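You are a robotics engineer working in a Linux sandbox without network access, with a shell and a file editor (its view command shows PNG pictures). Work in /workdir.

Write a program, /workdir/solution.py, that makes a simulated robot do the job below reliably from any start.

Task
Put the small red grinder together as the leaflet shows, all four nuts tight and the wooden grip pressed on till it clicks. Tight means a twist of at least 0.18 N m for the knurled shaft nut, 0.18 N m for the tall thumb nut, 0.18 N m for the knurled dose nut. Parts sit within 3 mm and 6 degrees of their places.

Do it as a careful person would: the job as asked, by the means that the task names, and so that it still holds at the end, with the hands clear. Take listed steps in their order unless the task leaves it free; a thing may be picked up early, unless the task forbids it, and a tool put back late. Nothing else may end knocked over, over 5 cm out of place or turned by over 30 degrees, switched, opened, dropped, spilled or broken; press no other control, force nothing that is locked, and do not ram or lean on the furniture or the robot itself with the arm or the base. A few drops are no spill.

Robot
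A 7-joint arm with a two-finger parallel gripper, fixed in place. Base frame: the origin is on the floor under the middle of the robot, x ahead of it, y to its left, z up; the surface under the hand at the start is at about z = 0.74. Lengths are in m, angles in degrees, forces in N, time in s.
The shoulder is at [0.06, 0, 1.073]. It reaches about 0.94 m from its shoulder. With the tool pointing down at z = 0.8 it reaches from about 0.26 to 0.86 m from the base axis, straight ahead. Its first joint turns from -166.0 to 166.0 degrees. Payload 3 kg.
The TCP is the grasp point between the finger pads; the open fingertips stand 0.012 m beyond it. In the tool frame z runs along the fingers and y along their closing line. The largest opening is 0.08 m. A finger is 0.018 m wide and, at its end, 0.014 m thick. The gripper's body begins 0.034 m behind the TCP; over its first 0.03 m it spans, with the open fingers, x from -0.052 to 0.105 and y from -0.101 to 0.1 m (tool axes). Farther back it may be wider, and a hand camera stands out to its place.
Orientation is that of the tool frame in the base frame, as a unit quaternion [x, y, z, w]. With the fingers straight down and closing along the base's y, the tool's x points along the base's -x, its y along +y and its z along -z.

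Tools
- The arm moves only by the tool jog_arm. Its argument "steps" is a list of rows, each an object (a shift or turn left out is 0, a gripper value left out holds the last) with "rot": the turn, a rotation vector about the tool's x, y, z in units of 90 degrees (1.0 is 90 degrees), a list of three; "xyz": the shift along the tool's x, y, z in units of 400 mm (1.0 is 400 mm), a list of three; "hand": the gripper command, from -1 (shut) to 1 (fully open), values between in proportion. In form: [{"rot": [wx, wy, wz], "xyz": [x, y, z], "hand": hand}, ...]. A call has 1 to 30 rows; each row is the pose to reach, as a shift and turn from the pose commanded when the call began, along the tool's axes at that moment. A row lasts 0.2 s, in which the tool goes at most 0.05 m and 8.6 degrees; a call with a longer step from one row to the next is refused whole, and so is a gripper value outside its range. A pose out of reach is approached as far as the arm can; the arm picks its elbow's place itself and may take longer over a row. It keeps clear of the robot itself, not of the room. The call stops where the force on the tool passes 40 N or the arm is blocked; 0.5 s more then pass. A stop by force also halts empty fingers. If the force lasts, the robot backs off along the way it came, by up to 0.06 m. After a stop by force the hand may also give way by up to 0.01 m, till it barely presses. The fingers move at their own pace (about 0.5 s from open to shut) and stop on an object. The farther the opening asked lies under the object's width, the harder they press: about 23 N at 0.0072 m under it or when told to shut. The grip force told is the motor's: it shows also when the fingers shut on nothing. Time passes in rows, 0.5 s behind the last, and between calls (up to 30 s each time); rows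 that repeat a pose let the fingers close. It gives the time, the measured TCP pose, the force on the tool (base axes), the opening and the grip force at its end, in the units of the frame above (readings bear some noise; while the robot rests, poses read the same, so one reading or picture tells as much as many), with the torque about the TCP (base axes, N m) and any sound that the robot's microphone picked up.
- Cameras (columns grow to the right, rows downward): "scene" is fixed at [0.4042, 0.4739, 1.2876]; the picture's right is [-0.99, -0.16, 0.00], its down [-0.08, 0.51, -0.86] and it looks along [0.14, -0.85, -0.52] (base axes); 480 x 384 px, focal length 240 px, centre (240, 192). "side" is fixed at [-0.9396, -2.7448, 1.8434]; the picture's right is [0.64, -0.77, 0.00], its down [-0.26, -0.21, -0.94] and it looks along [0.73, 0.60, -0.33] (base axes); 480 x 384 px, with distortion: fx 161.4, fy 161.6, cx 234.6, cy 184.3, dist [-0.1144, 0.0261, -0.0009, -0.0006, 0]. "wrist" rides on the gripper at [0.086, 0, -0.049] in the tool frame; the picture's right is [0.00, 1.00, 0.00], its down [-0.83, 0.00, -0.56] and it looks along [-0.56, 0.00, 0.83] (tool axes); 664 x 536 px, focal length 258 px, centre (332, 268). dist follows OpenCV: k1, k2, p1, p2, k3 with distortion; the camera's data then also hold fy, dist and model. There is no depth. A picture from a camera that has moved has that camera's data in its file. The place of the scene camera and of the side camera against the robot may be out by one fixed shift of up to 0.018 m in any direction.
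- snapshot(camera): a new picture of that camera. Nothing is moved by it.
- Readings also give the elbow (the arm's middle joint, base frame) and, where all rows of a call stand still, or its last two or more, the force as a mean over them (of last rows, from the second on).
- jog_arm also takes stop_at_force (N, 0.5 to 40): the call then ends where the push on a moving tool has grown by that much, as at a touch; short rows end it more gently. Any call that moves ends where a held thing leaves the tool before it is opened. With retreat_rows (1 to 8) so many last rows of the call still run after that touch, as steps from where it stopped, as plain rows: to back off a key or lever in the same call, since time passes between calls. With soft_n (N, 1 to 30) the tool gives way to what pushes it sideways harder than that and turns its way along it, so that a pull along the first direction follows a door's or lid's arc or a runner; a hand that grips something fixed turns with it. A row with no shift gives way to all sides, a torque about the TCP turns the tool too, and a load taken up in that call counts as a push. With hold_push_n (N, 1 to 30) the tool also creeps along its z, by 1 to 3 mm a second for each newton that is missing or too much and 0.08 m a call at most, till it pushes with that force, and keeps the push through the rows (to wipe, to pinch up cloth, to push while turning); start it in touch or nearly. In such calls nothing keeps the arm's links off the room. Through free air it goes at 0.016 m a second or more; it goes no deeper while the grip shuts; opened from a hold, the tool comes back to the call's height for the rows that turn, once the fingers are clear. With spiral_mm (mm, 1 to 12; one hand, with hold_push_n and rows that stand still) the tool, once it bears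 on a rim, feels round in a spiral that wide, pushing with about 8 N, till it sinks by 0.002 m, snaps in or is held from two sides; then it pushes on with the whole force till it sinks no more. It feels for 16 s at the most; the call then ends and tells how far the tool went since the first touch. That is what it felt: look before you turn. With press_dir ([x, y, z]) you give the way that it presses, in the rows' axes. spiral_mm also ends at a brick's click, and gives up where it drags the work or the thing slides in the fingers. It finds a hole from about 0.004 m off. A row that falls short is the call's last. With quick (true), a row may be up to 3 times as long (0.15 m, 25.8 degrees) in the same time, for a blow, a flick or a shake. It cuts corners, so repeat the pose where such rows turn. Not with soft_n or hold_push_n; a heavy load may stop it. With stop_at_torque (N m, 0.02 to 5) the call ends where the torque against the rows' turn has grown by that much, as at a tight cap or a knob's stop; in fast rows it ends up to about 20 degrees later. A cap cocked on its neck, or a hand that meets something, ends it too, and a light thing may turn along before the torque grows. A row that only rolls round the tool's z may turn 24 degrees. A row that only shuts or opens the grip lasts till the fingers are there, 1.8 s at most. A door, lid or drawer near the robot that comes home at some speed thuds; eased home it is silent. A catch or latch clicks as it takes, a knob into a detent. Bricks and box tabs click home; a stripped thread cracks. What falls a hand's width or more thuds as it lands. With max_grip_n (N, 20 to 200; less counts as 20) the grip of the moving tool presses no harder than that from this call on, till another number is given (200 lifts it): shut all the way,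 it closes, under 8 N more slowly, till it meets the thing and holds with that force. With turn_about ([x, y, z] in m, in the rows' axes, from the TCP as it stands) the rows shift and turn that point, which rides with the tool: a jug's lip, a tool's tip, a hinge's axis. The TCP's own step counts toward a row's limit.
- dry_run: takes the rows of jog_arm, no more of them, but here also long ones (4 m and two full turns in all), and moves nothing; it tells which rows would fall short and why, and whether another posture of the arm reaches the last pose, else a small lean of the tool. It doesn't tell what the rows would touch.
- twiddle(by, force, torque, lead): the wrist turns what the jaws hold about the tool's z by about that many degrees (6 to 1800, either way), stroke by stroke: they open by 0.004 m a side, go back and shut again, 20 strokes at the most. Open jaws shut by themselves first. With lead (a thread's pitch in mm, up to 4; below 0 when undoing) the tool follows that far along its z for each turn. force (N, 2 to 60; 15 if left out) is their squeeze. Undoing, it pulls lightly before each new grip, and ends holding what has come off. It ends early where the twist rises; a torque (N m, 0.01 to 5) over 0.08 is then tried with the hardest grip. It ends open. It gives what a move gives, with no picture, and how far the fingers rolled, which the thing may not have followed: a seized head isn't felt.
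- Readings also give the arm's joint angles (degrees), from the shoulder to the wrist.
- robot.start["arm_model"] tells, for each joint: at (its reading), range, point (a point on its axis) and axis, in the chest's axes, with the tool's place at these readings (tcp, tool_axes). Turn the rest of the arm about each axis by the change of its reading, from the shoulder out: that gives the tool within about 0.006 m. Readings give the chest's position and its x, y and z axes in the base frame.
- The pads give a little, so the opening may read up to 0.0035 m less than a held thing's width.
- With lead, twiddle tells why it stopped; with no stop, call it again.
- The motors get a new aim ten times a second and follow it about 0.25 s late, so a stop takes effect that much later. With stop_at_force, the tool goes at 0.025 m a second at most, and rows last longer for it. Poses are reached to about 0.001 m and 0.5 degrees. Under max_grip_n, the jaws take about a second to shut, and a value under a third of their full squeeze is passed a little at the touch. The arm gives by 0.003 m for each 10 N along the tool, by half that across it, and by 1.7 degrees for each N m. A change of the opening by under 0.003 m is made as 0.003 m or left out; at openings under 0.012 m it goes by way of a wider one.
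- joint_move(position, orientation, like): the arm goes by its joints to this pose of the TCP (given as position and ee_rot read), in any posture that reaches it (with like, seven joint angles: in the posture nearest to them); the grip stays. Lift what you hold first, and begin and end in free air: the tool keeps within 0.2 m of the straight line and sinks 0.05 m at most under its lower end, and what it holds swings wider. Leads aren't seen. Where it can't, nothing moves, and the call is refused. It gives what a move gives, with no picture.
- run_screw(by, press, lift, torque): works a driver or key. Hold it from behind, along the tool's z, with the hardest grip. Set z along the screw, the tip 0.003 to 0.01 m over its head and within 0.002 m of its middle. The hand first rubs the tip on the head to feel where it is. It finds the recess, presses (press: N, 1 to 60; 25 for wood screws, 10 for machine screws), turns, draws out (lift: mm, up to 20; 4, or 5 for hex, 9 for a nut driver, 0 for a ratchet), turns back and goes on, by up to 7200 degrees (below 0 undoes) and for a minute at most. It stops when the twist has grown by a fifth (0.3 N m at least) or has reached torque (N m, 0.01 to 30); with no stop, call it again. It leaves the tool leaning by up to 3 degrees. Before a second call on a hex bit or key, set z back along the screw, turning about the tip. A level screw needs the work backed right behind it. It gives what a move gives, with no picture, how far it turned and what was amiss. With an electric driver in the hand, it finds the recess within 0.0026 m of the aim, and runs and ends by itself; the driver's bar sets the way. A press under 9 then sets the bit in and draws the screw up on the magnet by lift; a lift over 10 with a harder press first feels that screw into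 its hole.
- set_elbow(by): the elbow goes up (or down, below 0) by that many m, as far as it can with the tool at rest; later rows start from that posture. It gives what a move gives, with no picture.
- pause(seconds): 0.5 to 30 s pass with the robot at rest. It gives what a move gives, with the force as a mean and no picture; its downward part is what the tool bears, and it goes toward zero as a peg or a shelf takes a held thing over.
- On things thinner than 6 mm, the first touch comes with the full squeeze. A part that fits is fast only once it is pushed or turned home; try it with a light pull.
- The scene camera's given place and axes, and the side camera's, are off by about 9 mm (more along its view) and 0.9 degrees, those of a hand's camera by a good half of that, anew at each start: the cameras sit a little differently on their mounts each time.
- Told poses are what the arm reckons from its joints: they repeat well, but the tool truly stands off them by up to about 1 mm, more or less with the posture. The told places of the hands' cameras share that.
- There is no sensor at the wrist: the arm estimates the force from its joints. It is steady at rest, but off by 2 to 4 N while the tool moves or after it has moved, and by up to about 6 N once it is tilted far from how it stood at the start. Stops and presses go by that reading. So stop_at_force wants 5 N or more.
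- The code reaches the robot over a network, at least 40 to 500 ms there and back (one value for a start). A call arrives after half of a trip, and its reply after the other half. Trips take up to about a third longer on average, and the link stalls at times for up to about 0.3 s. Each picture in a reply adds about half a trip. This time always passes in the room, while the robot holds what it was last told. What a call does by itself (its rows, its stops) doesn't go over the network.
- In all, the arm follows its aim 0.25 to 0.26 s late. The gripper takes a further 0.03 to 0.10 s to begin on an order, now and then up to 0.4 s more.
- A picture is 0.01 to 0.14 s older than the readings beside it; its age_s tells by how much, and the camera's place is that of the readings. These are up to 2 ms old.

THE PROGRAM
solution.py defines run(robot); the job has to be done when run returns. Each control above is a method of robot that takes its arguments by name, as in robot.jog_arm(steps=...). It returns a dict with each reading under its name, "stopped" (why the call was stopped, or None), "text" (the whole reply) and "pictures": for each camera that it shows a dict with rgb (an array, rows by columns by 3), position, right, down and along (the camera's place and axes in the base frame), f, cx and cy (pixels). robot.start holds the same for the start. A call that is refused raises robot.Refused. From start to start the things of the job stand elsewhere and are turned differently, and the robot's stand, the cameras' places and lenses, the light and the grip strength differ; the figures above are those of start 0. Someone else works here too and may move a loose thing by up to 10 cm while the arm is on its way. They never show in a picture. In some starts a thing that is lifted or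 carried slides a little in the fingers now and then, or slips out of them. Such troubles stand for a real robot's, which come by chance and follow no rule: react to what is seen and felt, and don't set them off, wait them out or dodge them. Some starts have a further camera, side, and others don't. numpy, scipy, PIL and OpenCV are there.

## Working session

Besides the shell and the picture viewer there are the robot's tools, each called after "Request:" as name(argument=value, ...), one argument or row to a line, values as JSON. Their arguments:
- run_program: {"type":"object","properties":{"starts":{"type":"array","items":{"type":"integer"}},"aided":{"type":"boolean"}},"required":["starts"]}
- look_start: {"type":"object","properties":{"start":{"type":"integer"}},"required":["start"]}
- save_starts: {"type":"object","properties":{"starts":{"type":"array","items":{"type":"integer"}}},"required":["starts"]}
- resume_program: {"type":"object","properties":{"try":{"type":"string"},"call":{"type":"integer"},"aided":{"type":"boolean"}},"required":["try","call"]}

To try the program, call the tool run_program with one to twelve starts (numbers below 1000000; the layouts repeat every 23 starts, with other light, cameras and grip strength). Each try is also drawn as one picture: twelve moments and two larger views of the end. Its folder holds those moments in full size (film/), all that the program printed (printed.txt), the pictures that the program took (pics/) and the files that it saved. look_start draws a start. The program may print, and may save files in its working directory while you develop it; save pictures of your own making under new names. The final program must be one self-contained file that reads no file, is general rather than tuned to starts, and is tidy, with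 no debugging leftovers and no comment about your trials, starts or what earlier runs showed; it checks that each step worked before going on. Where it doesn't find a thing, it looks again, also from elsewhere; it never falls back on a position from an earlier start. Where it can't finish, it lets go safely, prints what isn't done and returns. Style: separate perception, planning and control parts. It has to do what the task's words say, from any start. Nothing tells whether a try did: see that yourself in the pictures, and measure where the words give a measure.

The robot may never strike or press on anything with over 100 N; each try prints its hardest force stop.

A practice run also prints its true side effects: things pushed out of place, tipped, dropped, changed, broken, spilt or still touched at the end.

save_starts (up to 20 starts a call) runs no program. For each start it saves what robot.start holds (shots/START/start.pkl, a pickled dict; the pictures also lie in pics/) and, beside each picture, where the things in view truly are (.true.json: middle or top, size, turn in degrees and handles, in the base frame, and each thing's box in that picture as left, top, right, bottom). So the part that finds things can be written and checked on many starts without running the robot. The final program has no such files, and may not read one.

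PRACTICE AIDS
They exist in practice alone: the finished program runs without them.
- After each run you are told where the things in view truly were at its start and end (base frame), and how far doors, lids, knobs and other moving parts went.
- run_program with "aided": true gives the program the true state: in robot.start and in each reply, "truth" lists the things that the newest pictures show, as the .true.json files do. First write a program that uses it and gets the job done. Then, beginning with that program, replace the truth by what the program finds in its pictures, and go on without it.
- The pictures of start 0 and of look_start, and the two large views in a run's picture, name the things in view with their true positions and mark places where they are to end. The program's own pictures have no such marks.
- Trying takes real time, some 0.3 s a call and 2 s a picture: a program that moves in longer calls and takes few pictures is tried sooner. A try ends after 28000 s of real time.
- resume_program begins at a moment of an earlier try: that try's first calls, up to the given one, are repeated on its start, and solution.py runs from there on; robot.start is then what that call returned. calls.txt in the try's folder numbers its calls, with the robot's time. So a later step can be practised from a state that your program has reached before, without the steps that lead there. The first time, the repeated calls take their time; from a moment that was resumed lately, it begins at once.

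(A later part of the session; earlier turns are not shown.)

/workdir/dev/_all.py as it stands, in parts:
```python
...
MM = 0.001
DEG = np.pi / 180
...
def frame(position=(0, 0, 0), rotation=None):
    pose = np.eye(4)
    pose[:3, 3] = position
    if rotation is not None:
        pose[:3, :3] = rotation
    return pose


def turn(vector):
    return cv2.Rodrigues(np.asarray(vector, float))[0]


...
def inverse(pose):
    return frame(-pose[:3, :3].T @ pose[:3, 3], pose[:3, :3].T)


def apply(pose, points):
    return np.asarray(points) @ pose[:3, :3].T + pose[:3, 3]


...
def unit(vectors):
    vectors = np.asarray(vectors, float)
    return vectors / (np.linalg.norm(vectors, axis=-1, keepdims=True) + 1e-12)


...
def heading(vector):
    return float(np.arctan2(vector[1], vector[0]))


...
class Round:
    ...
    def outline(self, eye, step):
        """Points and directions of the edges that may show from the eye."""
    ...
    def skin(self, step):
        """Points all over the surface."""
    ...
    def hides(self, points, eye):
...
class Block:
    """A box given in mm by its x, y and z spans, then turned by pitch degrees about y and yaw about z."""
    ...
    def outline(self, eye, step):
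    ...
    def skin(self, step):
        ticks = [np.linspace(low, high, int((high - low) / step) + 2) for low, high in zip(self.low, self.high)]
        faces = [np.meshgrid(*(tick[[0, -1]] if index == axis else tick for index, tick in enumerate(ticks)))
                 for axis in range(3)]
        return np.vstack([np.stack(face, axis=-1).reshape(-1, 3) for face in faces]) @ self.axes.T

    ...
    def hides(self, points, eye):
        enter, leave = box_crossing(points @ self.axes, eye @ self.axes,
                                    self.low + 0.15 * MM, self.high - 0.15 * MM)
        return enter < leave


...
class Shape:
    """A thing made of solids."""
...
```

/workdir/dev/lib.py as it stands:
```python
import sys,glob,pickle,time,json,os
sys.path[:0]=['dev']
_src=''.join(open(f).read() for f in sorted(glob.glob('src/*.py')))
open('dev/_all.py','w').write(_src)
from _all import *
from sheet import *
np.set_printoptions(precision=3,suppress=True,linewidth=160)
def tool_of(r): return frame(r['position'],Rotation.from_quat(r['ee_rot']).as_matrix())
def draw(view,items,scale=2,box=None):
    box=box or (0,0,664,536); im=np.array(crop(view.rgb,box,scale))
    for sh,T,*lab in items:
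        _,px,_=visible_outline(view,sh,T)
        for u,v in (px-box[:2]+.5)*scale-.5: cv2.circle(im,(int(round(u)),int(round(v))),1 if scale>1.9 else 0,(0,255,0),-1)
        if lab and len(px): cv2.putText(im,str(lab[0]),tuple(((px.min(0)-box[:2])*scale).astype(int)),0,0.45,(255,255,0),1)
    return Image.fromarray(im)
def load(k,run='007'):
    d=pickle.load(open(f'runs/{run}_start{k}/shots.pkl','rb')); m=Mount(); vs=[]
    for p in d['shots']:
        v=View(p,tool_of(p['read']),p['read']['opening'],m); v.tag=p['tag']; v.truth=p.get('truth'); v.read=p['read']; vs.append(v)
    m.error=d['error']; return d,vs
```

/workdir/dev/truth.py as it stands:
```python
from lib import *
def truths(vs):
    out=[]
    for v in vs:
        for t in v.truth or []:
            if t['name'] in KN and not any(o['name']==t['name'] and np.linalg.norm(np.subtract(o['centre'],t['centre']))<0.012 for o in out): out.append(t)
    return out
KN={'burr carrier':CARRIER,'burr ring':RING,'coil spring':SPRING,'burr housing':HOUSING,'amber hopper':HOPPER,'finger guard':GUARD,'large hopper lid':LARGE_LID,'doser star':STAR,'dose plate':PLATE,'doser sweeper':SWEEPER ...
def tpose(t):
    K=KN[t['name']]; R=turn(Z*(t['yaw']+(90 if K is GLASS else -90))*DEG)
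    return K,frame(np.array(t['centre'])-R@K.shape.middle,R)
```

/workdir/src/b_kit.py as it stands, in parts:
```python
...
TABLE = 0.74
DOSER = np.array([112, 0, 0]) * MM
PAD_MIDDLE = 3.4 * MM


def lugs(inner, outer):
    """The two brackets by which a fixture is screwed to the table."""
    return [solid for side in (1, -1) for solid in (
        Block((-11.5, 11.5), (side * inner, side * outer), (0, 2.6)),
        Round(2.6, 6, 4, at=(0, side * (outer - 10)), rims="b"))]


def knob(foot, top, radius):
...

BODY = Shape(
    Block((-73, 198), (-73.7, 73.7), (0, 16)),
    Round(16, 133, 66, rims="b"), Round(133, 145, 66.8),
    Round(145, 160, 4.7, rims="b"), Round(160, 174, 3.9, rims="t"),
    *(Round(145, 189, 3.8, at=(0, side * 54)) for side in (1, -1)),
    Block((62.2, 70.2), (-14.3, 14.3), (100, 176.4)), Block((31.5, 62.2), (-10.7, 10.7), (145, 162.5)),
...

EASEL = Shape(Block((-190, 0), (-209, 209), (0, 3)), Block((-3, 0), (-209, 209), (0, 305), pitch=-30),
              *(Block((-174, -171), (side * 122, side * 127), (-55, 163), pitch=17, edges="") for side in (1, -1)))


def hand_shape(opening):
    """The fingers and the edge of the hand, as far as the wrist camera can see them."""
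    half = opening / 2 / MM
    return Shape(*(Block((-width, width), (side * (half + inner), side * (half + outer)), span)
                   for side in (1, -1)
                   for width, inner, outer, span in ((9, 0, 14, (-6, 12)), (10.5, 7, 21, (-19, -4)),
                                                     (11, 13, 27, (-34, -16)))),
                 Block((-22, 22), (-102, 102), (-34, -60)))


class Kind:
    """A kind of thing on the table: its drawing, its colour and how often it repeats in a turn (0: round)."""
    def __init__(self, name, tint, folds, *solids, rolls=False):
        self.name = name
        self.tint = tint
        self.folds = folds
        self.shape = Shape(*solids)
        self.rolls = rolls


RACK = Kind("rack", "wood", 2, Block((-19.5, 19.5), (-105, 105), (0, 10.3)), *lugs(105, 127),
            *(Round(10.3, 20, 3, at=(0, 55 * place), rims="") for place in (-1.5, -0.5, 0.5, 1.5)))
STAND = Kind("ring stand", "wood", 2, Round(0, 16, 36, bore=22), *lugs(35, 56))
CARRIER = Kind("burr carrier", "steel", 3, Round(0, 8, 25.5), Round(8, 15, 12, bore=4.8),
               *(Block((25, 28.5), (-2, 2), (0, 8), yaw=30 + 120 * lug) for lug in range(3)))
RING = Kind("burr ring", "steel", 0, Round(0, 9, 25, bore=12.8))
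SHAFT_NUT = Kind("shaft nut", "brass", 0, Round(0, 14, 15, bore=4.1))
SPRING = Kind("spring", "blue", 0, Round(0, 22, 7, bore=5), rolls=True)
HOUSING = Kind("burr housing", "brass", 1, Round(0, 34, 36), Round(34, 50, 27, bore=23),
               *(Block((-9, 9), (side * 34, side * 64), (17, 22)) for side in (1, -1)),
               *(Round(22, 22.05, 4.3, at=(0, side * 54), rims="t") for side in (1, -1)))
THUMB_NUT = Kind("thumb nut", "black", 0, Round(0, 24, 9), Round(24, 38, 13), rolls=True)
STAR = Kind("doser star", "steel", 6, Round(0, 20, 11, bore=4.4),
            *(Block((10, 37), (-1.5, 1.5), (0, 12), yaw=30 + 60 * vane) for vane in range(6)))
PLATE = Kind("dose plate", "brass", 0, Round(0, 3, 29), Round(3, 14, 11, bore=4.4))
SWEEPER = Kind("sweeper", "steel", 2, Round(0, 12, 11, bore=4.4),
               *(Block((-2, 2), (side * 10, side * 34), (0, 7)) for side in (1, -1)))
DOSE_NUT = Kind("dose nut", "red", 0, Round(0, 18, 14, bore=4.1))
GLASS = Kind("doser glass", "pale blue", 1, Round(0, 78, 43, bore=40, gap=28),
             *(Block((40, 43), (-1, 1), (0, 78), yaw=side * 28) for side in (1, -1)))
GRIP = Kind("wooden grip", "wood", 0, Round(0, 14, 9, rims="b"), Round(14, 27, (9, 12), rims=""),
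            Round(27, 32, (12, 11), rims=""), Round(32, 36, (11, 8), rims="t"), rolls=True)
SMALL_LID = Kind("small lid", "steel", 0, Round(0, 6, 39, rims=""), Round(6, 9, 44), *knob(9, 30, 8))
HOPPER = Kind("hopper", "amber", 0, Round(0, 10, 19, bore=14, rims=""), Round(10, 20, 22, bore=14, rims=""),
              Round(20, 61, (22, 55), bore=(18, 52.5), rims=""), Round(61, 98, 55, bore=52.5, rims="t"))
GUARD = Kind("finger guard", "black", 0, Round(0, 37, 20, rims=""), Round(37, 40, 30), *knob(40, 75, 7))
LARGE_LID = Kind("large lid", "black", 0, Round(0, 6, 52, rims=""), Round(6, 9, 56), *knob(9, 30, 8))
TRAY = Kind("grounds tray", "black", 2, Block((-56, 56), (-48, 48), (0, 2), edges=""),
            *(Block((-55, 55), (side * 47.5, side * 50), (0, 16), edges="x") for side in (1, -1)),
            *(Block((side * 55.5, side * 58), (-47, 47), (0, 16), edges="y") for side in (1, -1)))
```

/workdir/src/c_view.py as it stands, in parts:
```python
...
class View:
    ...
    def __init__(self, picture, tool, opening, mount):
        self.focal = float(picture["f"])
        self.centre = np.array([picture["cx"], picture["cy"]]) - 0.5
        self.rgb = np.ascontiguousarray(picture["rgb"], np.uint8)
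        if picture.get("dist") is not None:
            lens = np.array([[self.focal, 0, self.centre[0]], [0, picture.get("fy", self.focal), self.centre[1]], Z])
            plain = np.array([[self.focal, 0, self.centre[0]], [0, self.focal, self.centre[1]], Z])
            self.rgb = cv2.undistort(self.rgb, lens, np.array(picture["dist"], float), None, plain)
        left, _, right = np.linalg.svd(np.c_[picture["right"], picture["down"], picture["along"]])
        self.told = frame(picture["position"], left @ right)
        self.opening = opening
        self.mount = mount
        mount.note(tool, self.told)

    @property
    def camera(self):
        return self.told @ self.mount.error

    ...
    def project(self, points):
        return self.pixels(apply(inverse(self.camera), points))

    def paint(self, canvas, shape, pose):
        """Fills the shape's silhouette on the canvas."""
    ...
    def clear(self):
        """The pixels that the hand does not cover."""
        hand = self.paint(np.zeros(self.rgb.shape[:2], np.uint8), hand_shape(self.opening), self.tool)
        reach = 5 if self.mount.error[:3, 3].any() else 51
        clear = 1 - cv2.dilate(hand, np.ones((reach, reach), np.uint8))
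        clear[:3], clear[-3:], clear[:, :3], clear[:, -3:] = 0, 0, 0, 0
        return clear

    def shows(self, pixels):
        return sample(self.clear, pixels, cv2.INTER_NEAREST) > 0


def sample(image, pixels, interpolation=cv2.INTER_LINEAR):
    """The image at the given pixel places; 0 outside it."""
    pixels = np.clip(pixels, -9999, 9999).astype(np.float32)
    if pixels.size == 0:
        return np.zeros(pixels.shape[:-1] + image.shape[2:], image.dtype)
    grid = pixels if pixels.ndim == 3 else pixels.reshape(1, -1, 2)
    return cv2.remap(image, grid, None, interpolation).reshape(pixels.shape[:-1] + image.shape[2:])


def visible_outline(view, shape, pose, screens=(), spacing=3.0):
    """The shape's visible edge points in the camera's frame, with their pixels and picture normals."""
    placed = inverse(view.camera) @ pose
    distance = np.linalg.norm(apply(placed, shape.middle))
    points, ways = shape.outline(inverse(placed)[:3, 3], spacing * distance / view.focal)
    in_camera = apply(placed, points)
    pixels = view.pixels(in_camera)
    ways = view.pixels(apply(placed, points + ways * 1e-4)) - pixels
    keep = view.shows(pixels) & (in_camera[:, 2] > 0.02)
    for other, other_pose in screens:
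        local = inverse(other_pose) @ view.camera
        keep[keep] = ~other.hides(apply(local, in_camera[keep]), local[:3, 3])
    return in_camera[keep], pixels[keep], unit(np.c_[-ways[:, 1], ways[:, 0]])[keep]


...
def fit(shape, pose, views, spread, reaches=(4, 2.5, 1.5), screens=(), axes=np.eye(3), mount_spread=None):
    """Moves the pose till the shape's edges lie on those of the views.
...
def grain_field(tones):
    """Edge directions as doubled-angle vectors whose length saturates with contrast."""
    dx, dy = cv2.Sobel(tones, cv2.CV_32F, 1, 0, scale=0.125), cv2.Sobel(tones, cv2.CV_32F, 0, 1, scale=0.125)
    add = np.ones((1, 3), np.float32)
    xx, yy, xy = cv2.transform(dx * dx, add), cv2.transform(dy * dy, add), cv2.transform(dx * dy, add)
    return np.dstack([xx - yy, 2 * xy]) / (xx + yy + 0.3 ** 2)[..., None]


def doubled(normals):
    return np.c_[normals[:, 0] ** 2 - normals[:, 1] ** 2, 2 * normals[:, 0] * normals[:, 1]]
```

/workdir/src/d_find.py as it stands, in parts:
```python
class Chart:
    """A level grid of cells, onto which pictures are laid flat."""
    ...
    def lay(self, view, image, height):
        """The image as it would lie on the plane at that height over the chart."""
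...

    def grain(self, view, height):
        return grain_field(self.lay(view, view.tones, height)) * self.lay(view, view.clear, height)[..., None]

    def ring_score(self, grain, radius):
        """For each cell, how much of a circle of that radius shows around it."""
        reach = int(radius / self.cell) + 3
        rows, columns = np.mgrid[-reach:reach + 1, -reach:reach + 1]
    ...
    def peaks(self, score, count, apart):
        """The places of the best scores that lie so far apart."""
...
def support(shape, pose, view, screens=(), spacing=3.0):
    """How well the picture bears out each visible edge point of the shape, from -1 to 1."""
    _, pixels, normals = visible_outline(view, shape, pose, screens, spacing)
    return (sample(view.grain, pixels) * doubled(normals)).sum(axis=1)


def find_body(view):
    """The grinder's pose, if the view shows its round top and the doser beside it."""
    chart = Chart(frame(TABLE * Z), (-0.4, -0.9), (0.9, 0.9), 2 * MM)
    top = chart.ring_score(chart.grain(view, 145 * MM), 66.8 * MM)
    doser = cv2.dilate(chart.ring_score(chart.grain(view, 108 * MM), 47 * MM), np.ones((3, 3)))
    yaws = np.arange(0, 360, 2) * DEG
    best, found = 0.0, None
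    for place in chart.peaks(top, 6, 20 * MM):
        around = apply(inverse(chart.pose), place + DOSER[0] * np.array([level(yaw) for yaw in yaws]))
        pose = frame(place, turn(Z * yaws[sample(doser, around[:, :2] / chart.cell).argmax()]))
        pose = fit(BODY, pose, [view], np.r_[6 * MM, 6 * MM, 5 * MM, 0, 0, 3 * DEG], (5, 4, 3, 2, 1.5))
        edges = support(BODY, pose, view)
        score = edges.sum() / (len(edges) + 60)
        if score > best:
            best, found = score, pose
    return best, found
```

```bash
cd /workdir && python3 - <<'EOF'
s=open('src/b_kit.py').read()
s=s.replace('''        self.rolls = rolls

''','''        self.rolls = rolls

    def resting(self, tilt):
        """The pose on a level top at height 0, tipped by so many degrees, its middle over the origin."""
        rotation = turn(Y * tilt * DEG)
        middle = rotation @ (self.shape.middle * Z)
        return frame((-middle[0], 0, -(self.shape.skin(2 * MM) @ rotation[2]).min()), rotation)


class Thing:
    """A thing on the table, as last seen."""

    def __init__(self, kind, pose):
        self.kind = kind
        self.pose = pose

    @property
    def shape(self):
        return self.kind.shape

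    @property
    def middle(self):
        return apply(self.pose, self.shape.middle)

''')
s=s.replace('''BODY = Shape(
''','''BODY = Kind(
    "grinder body", "red", 1,
''')
s=s.replace('''EASEL = Shape(Block((-190, 0), (-209, 209), (0, 3)), Block((-3, 0), (-209, 209), (0, 305), pitch=-30),
              *(Block((-174, -171), (side * 122, side * 127), (-55, 163), pitch=17, edges="") for side in (1, -1)))
''','''EASEL = Kind("easel", "steel", 1,
             Block((-190, 0), (-209, 209), (0, 3)), Block((-3, 0), (-209, 209), (0, 305), pitch=-30),
             *(Block((-174, -171), (side * 122, side * 127), (-55, 163), pitch=17, edges="") for side in (1, -1)))''')
# move BODY/EASEL below the classes
a=s.index('BODY = Kind('); b=s.index('def hand_shape'); blk=s[a:b].rstrip('\n')+'\n'; s=s[:a]+s[b:]
s=s.replace('RACK = Kind(',blk.replace('\n\nEASEL','\nEASEL')+'RACK = Kind(')
s=s.replace('''PAD_MIDDLE = 3.4 * MM
''','''PAD_MIDDLE = 3.4 * MM
TOP_LOW, TOP_HIGH = np.array([-260, -605]) * MM, np.array([284, 605]) * MM

# Colours against the table's: the middle and the width of log green, log red/green and log blue/green.
TINTS = {
    "black": ((-1.5, 0.04, 0.02), (0.7, 0.15, 0.15)), "steel": ((0, 0, 0.01), (1.6, 0.11, 0.13)),
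    "brass": ((-0.3, 0.24, -0.78), (1.2, 0.18, 0.32)), "blue": ((-0.6, -0.35, 0.4), (1.2, 0.3, 0.3)),
    "red": ((-0.8, 1.05, -0.03), (1.2, 0.55, 0.25)), "wood": ((-0.1, 0.25, -0.34), (0.9, 0.14, 0.17)),
    "amber": ((-0.28, 0.34, -0.46), (0.8, 0.16, 0.2)), "pale blue": ((-0.1, -0.14, 0.07), (0.7, 0.09, 0.11))}
''')
open('src/b_kit.py','w').write(s)

s=open('src/d_find.py').read()
a=s.index('def find_body')
s=s[:a]+'''def find_body(view):
    """The grinder's pose, if the view shows its round top and the doser beside it."""
    chart = Chart(frame(TABLE * Z), (-0.4, -0.9), (0.9, 0.9), 2 * MM)
    best, found = 0.4, None
    for place in chart.peaks(chart.ring_score(view, 66.8 * MM, 145 * MM), 4, 20 * MM):
        guesses = np.array([frame(place, turn(Z * yaw * DEG)) for yaw in range(0, 360, 3)])
        scores = sweep(BODY.shape, guesses, [view], 6 * MM)
        pose = fit(BODY.shape, guesses[scores.argmax()], [view], np.r_[6 * MM, 6 * MM, 5 * MM, 0, 0, 3 * DEG],
                   (5, 4, 3, 2, 1.5))
        edges = support(BODY.shape, pose, view)
        if edges.sum() / (len(edges) + 60) > best:
            best, found = edges.sum() / (len(edges) + 60), pose
    return found


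def find_easels(body, views):
    """The two easels behind the grinder: the leaflet's faces it, the other is seen from behind."""
    found = []
    for place, yaw in (((-200, 340, 0), 0), ((-420, -120, 0), 180)):
        pose = body @ frame(np.array(place) * MM, turn(Z * yaw * DEG))
        for shift, swing in ((16 * MM, 3 * DEG), (4 * MM, 1 * DEG)):
            guesses = neighbours(pose, shift, 5, np.arange(-4, 5) * swing)
            pose = guesses[sweep(EASEL.shape, guesses, views, shift, [(BODY.shape, body)]).argmax()]
        found.append(Thing(EASEL, pose))
    return found


def neighbours(pose, step, count, yaws):
    """The pose shifted over a level grid and turned about the upright through its origin."""
    ticks = np.arange(-count, count + 1) * step
    poses = np.array([frame(pose[:3, 3], turn(Z * yaw) @ pose[:3, :3]) for yaw in yaws]).repeat(len(ticks) ** 2, axis=0)
    poses[:, :2, 3] += np.tile(list(itertools.product(ticks, ticks)), (len(yaws), 1))
    return poses


def sweep(shape, poses, views, blur, screens=()):
    """How well the views bear out the shape's outline from above at each of many like poses."""
    middle = poses[len(poses) // 2]
    points, ways = shape.outline(inverse(middle)[:3, :3] @ (10 * Z), max(shape.span / 14, 2 * MM))
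    scores = np.zeros(len(poses))
    for view in views:
        placed = inverse(view.camera) @ poses
        rotations = placed[:, :3, :3].transpose(0, 2, 1)
        in_camera = points @ rotations + placed[:, None, :3, 3]
        pixels = view.pixels(in_camera)
        normals = unit(view.pixels(in_camera + 1e-4 * ways @ rotations) - pixels)[..., ::-1] * (1, -1)
        distance = np.linalg.norm(apply(placed[len(poses) // 2], shape.middle))
        grain = cv2.GaussianBlur(view.grain * view.uncovered(screens)[..., None], (0, 0),
                                 0.5 * blur * view.focal / distance)
        scores += ((sample(grain, pixels) * doubled(normals)).sum(axis=2) * (in_camera[..., 2] > 0)).mean(axis=1)
    return scores


class Search:
    """Looks for things on a part of the table in a set of views."""

    def __init__(self, body, views, low=TOP_LOW, high=TOP_HIGH):
        self.views = views
        self.chart = Chart(body, low, high, 1.5 * MM)
        self.body = body

    def promise(self, kind, rest, known):
        """For each cell, how much it looks like the place of such a thing at that rest."""
        masks = [(thing.shape, thing.pose) for thing in known
                 if thing.kind.tint == kind.tint or thing.shape.high[2] > 40 * MM]
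        height = apply(rest, kind.shape.middle)[2]
        maps = []
        for view in self.views:
            free = view.uncovered(masks)
            tint = self.chart.lay(view, view.tint(kind.tint, self.body) * free, height)
            score = blurred(tint, 0.45 * kind.shape.span / self.chart.cell)
            rings = [self.chart.ring_score(view, radius, z) for radius, z in top_circles(kind, rest)]
            if rings:
                score *= 0.15 + np.mean(rings, axis=0)
            maps.append(score)
        return np.sort(maps, axis=0)[-2:].mean(axis=0)

    def best_views(self, shape, pose, screens):
        """The views that show the most of the shape, and from the nearest."""
        points = apply(pose, shape.skin(shape.span / 2))
        merits = []
        for view in self.views:
            seen = view.shows(view.project(points)) & ~screened(points, view.camera[:3, 3], screens)
            merits.append(seen.mean() ** 3 / np.linalg.norm(view.camera[:3, 3] - points.mean(axis=0)) ** 2)
        return [self.views[index] for index in np.argsort(merits)[::-1][:3] if merits[index] > 0.3 * max(merits) > 0]

    def examine(self, kind, rest, place, known):
        """Fits the thing about a place; gives its score and pose."""
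        shape = kind.shape
        pose = frame(place) @ rest
        screens = [(thing.shape, thing.pose) for thing in known if thing.shape.high[2] > 25 * MM]
        views = self.best_views(shape, pose, screens)
        if not views:
            return 0.0, pose
        lying = abs(rest[2, 2]) < 0.7
        folds = 1 if lying else kind.folds
        step = max(shape.span / 14, 1.5 * MM)
        guesses = neighbours(frame(place), step, 4, np.arange(0, 360 / folds, 6) * DEG if folds else [0]) @ rest
        pose = guesses[sweep(shape, guesses, views, step).argmax()]
        axes = turn(Z * heading(pose[:3, 1]))
        spread = np.r_[step, step, 3 * MM if kind.rolls else 0.5 * MM, (6 if lying else 0.7) * DEG,
                       (0 if lying else 0.7) * DEG, 5 * DEG if folds else 0]
        pose = fit(shape, pose, views, spread, (3, 2.5, 2, 1.5), screens, axes)
        if any(overlap(shape, pose, thing) > 0.2 for thing in known):
            return 0.0, pose
        return likeness(kind, pose, views, self.body, screens), pose

    def find(self, kind, known, tilts=(0,)):
        """The best match of that kind apart from the known things, and its score."""
        best = 0.0, None
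        for tilt in tilts:
            rest = kind.resting(tilt)
            for place in self.chart.peaks(self.promise(kind, rest, known), 4, 0.7 * kind.shape.span):
                best = max(best, self.examine(kind, rest, place, known), key=lambda match: match[0])
        return best


def blurred(image, width):
    shrink = max(1, int(width / 4))
    small = cv2.resize(image, None, fx=1 / shrink, fy=1 / shrink, interpolation=cv2.INTER_AREA)
    return cv2.resize(cv2.GaussianBlur(small, (0, 0), width / shrink, borderType=cv2.BORDER_CONSTANT), image.shape[::-1])


def top_circles(kind, rest):
    """The radii and heights of the level circles that show from above at that rest."""
    if abs(rest[2, 2]) < 0.9:
        return []
    end = int(rest[2, 2] > 0)
    circles = [(radii[end], solid.z[end]) for solid in kind.shape.solids
               if isinstance(solid, Round) and not solid.at.any() and "bt"[end] in solid.rims
               for radii in (solid.radius, solid.bore) if radii[end] > 0]
    return [(radius, apply(rest, z * Z)[2]) for radius, z in circles]


def overlap(shape, pose, thing):
    """The share of the shape's surface that lies within the thing."""
    if np.linalg.norm(apply(pose, shape.middle) - thing.middle) > shape.span + thing.shape.span:
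        return 0.0
    return np.mean(thing.shape.distance(apply(inverse(thing.pose) @ pose, shape.skin(shape.span / 5))) < -0.5 * MM)


def likeness(kind, pose, views, body, screens=()):
    """How well edges and colour in the views bear out such a thing at that pose; about 1 at best."""
    edges, inside, outside = [], [], []
    for view in views:
        edges.append(support(kind.shape, pose, view, screens))
        tint = view.tint(kind.tint, body)
        silhouette = view.paint(np.zeros_like(view.clear), kind.shape, pose)
        free = view.uncovered(screens) > 0
        inside.append(tint[(silhouette > 0) & free])
        outside.append(tint[(cv2.dilate(silhouette, np.ones((7, 7))) > silhouette) & free])
    edge, inside, outside = (np.concatenate(values).sum() / (len(np.concatenate(values)) + 5)
                             for values in (edges, inside, outside))
    return (edge + 0.4 * (inside - outside)) * min(1.0, inside / 0.35)
'''
s=s.replace('''    def grain(self, view, height):
        return grain_field(self.lay(view, view.tones, height)) * self.lay(view, view.clear, height)[..., None]

    def ring_score(self, grain, radius):
        """For each cell, how much of a circle of that radius shows around it."""
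''','''    def ring_score(self, view, radius, height):
        """For each cell, how much of a circle of that radius and height shows around it."""
        grain = grain_field(self.lay(view, view.tones, height)) * self.lay(view, view.clear, height)[..., None]
''')
open('src/d_find.py','w').write(s)

s=open('src/c_view.py').read()
s=s.replace('''        self.mount = mount
        mount.note''','''        self.mount = mount
        self.colours = None
        self.masks = {}
        mount.note''')
s=s.replace('''    def shows(self, pixels):
        return sample(self.clear, pixels, cv2.INTER_NEAREST) > 0
''','''    def shows(self, pixels):
        return sample(self.clear, pixels, cv2.INTER_NEAREST) > 0

    def uncovered(self, screens):
        """The pixels that neither the hand nor the given (shape, pose) pairs cover."""
        free = self.clear.copy()
        for shape, pose in screens:
            key = shape, pose.tobytes()
            if key not in self.masks:
                self.masks[key] = np.packbits(self.paint(np.zeros_like(free), shape, pose), axis=1)
            free &= ~np.unpackbits(self.masks[key], axis=1, count=free.shape[1])
        return free

    def tint(self, name, body):
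        """How well each pixel has the named colour, judged against that of the table's top."""
        if self.colours is None:
            logs = np.log(cv2.GaussianBlur(self.rgb.astype(np.float32), (0, 0), 0.7) + 8)
            colours = logs @ np.float32([[0, 1, 0], [1, -1, -1], [0, 0, 1]])
            cells = np.mgrid[TOP_LOW[0] + 0.1:TOP_HIGH[0]:0.008, TOP_LOW[1]:TOP_HIGH[1]:0.008, 0:1].reshape(3, -1).T
            pixels = self.project(apply(body, cells))
            pixels = pixels[sample(self.uncovered([(BODY.shape, body)]), pixels, cv2.INTER_NEAREST) > 0]
            self.colours = colours - np.median(sample(colours, pixels) if len(pixels) else colours[0], axis=0)
        middle, width = np.float32(TINTS[name])
        return 1 / (1 + cv2.transform(((self.colours - middle) / width) ** 2, np.ones((1, 3))) ** 3)
''')
s=s.replace('''    for other, other_pose in screens:
        local = inverse(other_pose) @ view.camera
        keep[keep] = ~other.hides(apply(local, in_camera[keep]), local[:3, 3])
''','''    keep[keep] = ~screened(apply(pose, points[keep]), view.camera[:3, 3], screens)
''')
s=s.replace('''def visible_outline(''','''def screened(points, eye, screens):
    """Which points the (shape, pose) pairs hide from the eye."""
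    hidden = np.zeros(len(points), bool)
    for shape, pose in screens:
        local = inverse(pose)
        hidden |= shape.hides(apply(local, points), apply(local, eye))
    return hidden


def visible_outline(''')
s=s.replace('''    return np.c_[normals[:, 0] ** 2 - normals[:, 1] ** 2, 2 * normals[:, 0] * normals[:, 1]]''','''    return np.stack([normals[..., 0] ** 2 - normals[..., 1] ** 2, 2 * normals[..., 0] * normals[..., 1]], axis=-1)''')
open('src/c_view.py','w').write(s)
EOF
cat > dev/t_find.py <<'EOF'
from truth import *
ORDER=[TRAY,LARGE_LID,HOPPER,GLASS,SMALL_LID,HOUSING,RACK,STAND,GUARD,PLATE,CARRIER,RING,STAR,SWEEPER,SHAFT_NUT,DOSE_NUT,THUMB_NUT,THUMB_NUT,GRIP,SPRING,SPRING]
ims=[]
for k in map(int,sys.argv[1:]):
    d,vs=load(k); T=truths(vs); body=d['body']; t0=time.time(); use=[v for v in vs if v.tag!='search']
    known=[Thing(BODY,body)]+find_easels(body,use); S=Search(body,use); line=[]
    print(k,'easels',[(np.round(apply(inverse(body),e.pose[:3,3])[:2]*1000),round(heading((inverse(body)@e.pose)[:3,0])/DEG)) for e in known[1:]],round(time.time()-t0,1))
    for K in ORDER:
        sc,P=S.find(K,known,(0,85,180) if K.rolls else (0,))
        th=Thing(K,P) if P is not None else None
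        if th: known.append(th)
        e=[np.linalg.norm(th.middle-t['centre'])*1000 for t in T if KN[t['name']] is K and th]
        line.append(f"{K.name.replace(' ','')[-6:]} {sc:.2f}"+(f"/{min(e):.0f}" if e else '')+(f" t{np.degrees(np.arccos(P[2,2])):.0f}" if th and P[2,2]<.998 else ''))
    print('  ',' | '.join(line),round(time.time()-t0,1))
    pickle.dump([(t.kind.name,t.pose) for t in known],open(f'dev/found{k}.pkl','wb'))
EOF
python3 dev/t_find.py 0 1
```

```text
0 easels [(array([-223.,  334.]), -2), (array([-420., -120.]), -180)] 1.6
   dstray 1.02/3 | rgelid 1.09/1 | hopper 0.96/1 | rglass 0.94/3 | alllid 0.93/1 | ousing 0.92/0 | rack 0.88 | gstand 0.89 | rguard 0.93/1 | eplate 1.08/1 | arrier 0.81/2 | rrring 0.69/1 | erstar 0.74/1 | weeper 0.78/1 | aftnut 1.00/1 | osenut 1.11 | umbnut 0.75/2 t81 | umbnut 0.72/1 t90 | engrip 0.92 t77 | spring 0.71/0 t89 | spring 0.66/2 t87 38.2
1 easels [(array([-160.,  340.]), 1), (array([-423., -123.]), 180)] 1.6
   dstray 1.11/1 | rgelid 1.14/1 | hopper 0.99/1 | rglass 0.89/4 | alllid 0.88/1 | ousing 0.90/1 | rack 0.78 | gstand 0.82 | rguard 0.91/2 | eplate 1.05/1 | arrier 0.45/4 | rrring 0.44/1 | erstar 0.64/1 | weeper 0.71/1 | aftnut 1.07/2 | osenut 1.08/0 | umbnut 0.80/1 t89 | umbnut 0.64/3 t89 | engrip 0.74 t82 | spring 0.84/1 t180 | spring 0.72/7 38.3
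```

```bash
cd /workdir && export OMP_NUM_THREADS=1 OPENBLAS_NUM_THREADS=1 && (python3 dev/t_find.py 2 3 4 5 6 > v/o1.txt &  sleep 2; python3 dev/t_find.py 7 8 9 10 11 > v/o2.txt; wait); cat v/o1.txt v/o2.txt; python3 -m cProfile -s tottime dev/t_find.py 0 | sed -n 3,28p | cut -c1-150
```

```text
2 easels [(array([-203.,  343.]), -4), (array([-420., -120.]), -180)] 1.6
   dstray 1.10/2 | rgelid 1.14/1 | hopper 1.00/1 | rglass 0.97/4 | alllid 0.78/1 | ousing 0.84/1 | rack 0.83 | gstand 0.89 | rguard 0.93/1 | eplate 1.15/0 | arrier 0.56/3 | rrring 0.57/1 | erstar 0.68/1 | weeper 0.75/1 | aftnut 1.08/1 | osenut 1.15/1 | umbnut 0.93/2 t180 | umbnut 0.84/1 t89 | engrip 0.90 t78 | spring 0.98/1 t180 | spring 0.91/1 t180 42.7
3 easels [(array([-212.,  340.]), -6), (array([-420., -120.]), 180)] 1.8
   dstray 1.10/0 | rgelid 1.17/1 | hopper 1.02/1 | rglass 0.91/3 | alllid 0.85/1 | ousing 0.95/1 | rack 1.07 | gstand 0.93 | rguard 0.96/1 | eplate 1.15/1 | arrier 0.60/3 | rrring 0.56/1 | erstar 0.65/1 | weeper 0.64/1 | aftnut 1.03/1 | osenut 1.15/1 | umbnut 0.76/1 t88 | umbnut 0.75/1 t80 | engrip 0.86 t91 | spring 0.93/1 | spring 0.86/2 43.1
4 easels [(array([-169.,  315.]), -9), (array([-420., -120.]), 180)] 1.8
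   dstray 1.08/1 | rgelid 1.10/2 | hopper 0.92/2 | rglass 0.84/3 | alllid 0.83/1 | ousing 0.93/1 | rack 0.81 | gstand 0.83 | rguard 0.81/2 | eplate 1.08/1 | arrier 0.67/4 | rrring 0.61/1 | erstar 0.61/1 | weeper 0.79/1 | aftnut 0.92/2 | osenut 1.15/1 | umbnut 0.80/2 t88 | umbnut 0.78/2 t90 | engrip 0.91 t78 | spring 0.82/2 | spring 0.80/2 44.9
5 easels [(array([-217.,  340.]), 1), (array([-420., -120.]), 180)] 1.8
   dstray 1.03/2 | rgelid 1.13/1 | hopper 0.94/2 | rglass 0.92/2 | alllid 0.80/1 | ousing 0.90/1 | rack 0.79 | gstand 0.85 | rguard 0.82/2 | eplate 1.13/1 | arrier 0.65/3 | rrring 0.44/1 | erstar 0.58/1 | weeper 0.57/2 | aftnut 1.07/1 | osenut 1.15 | umbnut 0.86/1 t88 | umbnut 0.76/1 t89 | engrip 0.97 t83 | spring 0.82/2 | spring 0.80/2 t180 48.8
6 easels [(array([-184.,  348.]), -5), (array([-420., -120.]), 180)] 2.2
   dstray 1.00/3 | rgelid 0.94/1 | hopper 1.00/1 | rglass 0.96/3 | alllid 0.90/0 | ousing 0.82/1 | rack 1.07 | gstand 0.93 | rguard 0.89/0 | eplate 1.12/0 | arrier 0.63/1 | rrring 0.40/1 | erstar 0.67/1 | weeper 0.79/1 | aftnut 1.09/0 | osenut 1.12/0 | umbnut 0.66/2 t89 | umbnut 0.44/13 t180 | engrip 1.01 t82 | spring 0.98/1 | spring 0.88/1 t180 52.2
7 easels [(array([-192.,  376.]), 5), (array([-420., -120.]), 180)] 1.8
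   dstray 1.05/1 | rgelid 1.08/1 | hopper 0.79/2 | rglass 0.90/3 | alllid 0.82/1 | ousing 0.90/1 | rack 1.02 | gstand 0.68 | rguard 0.81/2 | eplate 1.02/1 | arrier 0.63/1 | rrring 0.54/1 | erstar 0.67/1 | weeper 0.76/1 | aftnut 0.99/2 | osenut 1.14/1 | umbnut 0.87/2 t90 | umbnut 0.78/2 t86 | engrip 0.75/2 t83 | spring 0.86/2 | spring 0.83/0 t180 42.8
8 easels [(array([-175.,  354.]), 6), (array([-423., -123.]), 180)] 2.1
   dstray 1.03/1 | rgelid 1.00/2 | hopper 1.02/1 | rglass 0.94/2 | alllid 0.93/0 | ousing 0.87/1 | rack 1.06 | gstand 0.86 | rguard 1.06/1 | eplate 1.04/1 | arrier 0.50/3 | rrring 0.60/1 | erstar 0.63/1 | weeper 0.75/1 | aftnut 1.12/1 | osenut 1.13/1 | umbnut 0.81/3 t86 | umbnut 0.68/2 t81 | engrip 0.98 t79 | spring 0.84/1 | spring 0.71/3 t180 48.0
9 easels [(array([-200.,  328.]), 3), (array([-420., -120.]), 180)] 2.4
   dstray 1.05/1 | rgelid 1.04/2 | hopper 1.00/1 | rglass 0.88/3 | alllid 0.82/2 | ousing 0.86/1 | rack 1.01 | gstand 0.93 | rguard 0.86/3 | eplate 1.09/1 | arrier 0.68/1 | rrring 0.40/1 | erstar 0.61/2 | weeper 0.77/2 | aftnut 0.94/1 | osenut 1.12/1 | umbnut 0.86/1 t88 | umbnut 0.57/1 t90 | engrip 0.79/1 t81 | spring 0.88/1 t180 | spring 0.86/2 t180 49.3
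10 easels [(array([-186.,  360.]), -2), (array([-421.,  -35.]), -180)] 1.8
   dstray 0.98/1 | rgelid 1.10/1 | hopper 0.95/1 | rglass 0.87/3 | alllid 0.88/0 | ousing 0.78/1 | rack 0.78 | gstand 0.83 | rguard 0.93/1 | eplate 1.05/1 | arrier 0.49/2 | rrring 0.40/2 | erstar 0.64/1 | weeper 0.65/1 | aftnut 1.06/0 | osenut 1.09/1 | umbnut 0.85/2 t88 | umbnut 0.77/1 t89 | engrip 0.94 t81 | spring 0.85/2 | spring 0.83/1 49.7
11 easels [(array([-194.,  351.]), -2), (array([-423., -123.]), 180)] 2.2
   dstray 1.03/1 | rgelid 1.10/1 | hopper 0.92/1 | rglass 0.92/3 | alllid 0.86/1 | ousing 0.85/2 | rack 1.05 | gstand 0.92 | rguard 0.91/2 | eplate 1.13/1 | arrier 0.58/2 | rrring 0.53/1 | erstar 0.73/1 | weeper 0.78/0 | aftnut 1.11/0 | osenut 1.13/1 | umbnut 0.79/1 t87 | umbnut 0.74/3 t87 | engrip 0.80 t85 | spring 0.93/1 t180 | spring 0.91/1 t180 52.1
         5861591 function calls (5846148 primitive calls) in 53.944 seconds

   Ordered by: internal time

   ncalls  tottime  percall  cumtime  percall filename:lineno(function)
     1470   15.368    0.010   15.368    0.010 {filter2D}
     1935    4.442    0.002    4.442    0.002 {warpPerspective}
   231040    4.049    0.000    4.049    0.000 {method 'reduce' of 'numpy.ufunc' objects}
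      831    4.005    0.005    4.233    0.005 _all.py:456(tint)
      128    3.922    0.031   13.971    0.109 _all.py:644(sweep)
     9078    3.894    0.000    3.894    0.000 _all.py:419(pixels)
      927    1.402    0.002    1.402    0.002 {GaussianBlur}
      750    1.328    0.002    3.005    0.004 _all.py:552(grain_field)
     1500    1.071    0.001    1.071    0.001 {Sobel}
     1935    1.013    0.001    5.772    0.003 _all.py:575(lay)
     9006    0.933    0.000    0.933    0.000 {remap}
      735    0.927    0.001   24.032    0.033 _all.py:584(ring_score)
    74066    0.808    0.000    1.503    0.000 _all.py:206(box_crossing)
     3081    0.539    0.000    0.539    0.000 {transform}
    29470    0.511    0.000    0.692    0.000 _index_tricks_impl.py:344(__getitem__)
      175    0.480    0.003    0.480    0.003 {method 'sort' of 'numpy.ndarray' objects}
    25851    0.476    0.000    2.422    0.000 _all.py:62(unit)
    58635    0.433    0.000    2.153    0.000 _linalg.py:2623(norm)
      798    0.384    0.000    0.569    0.001 _all.py:560(doubled)
     1278    0.327    0.000    0.617    0.000 _all.py:446(uncovered)
    85279    0.325    0.000    0.337    0.000 _all.py:43(apply)
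```

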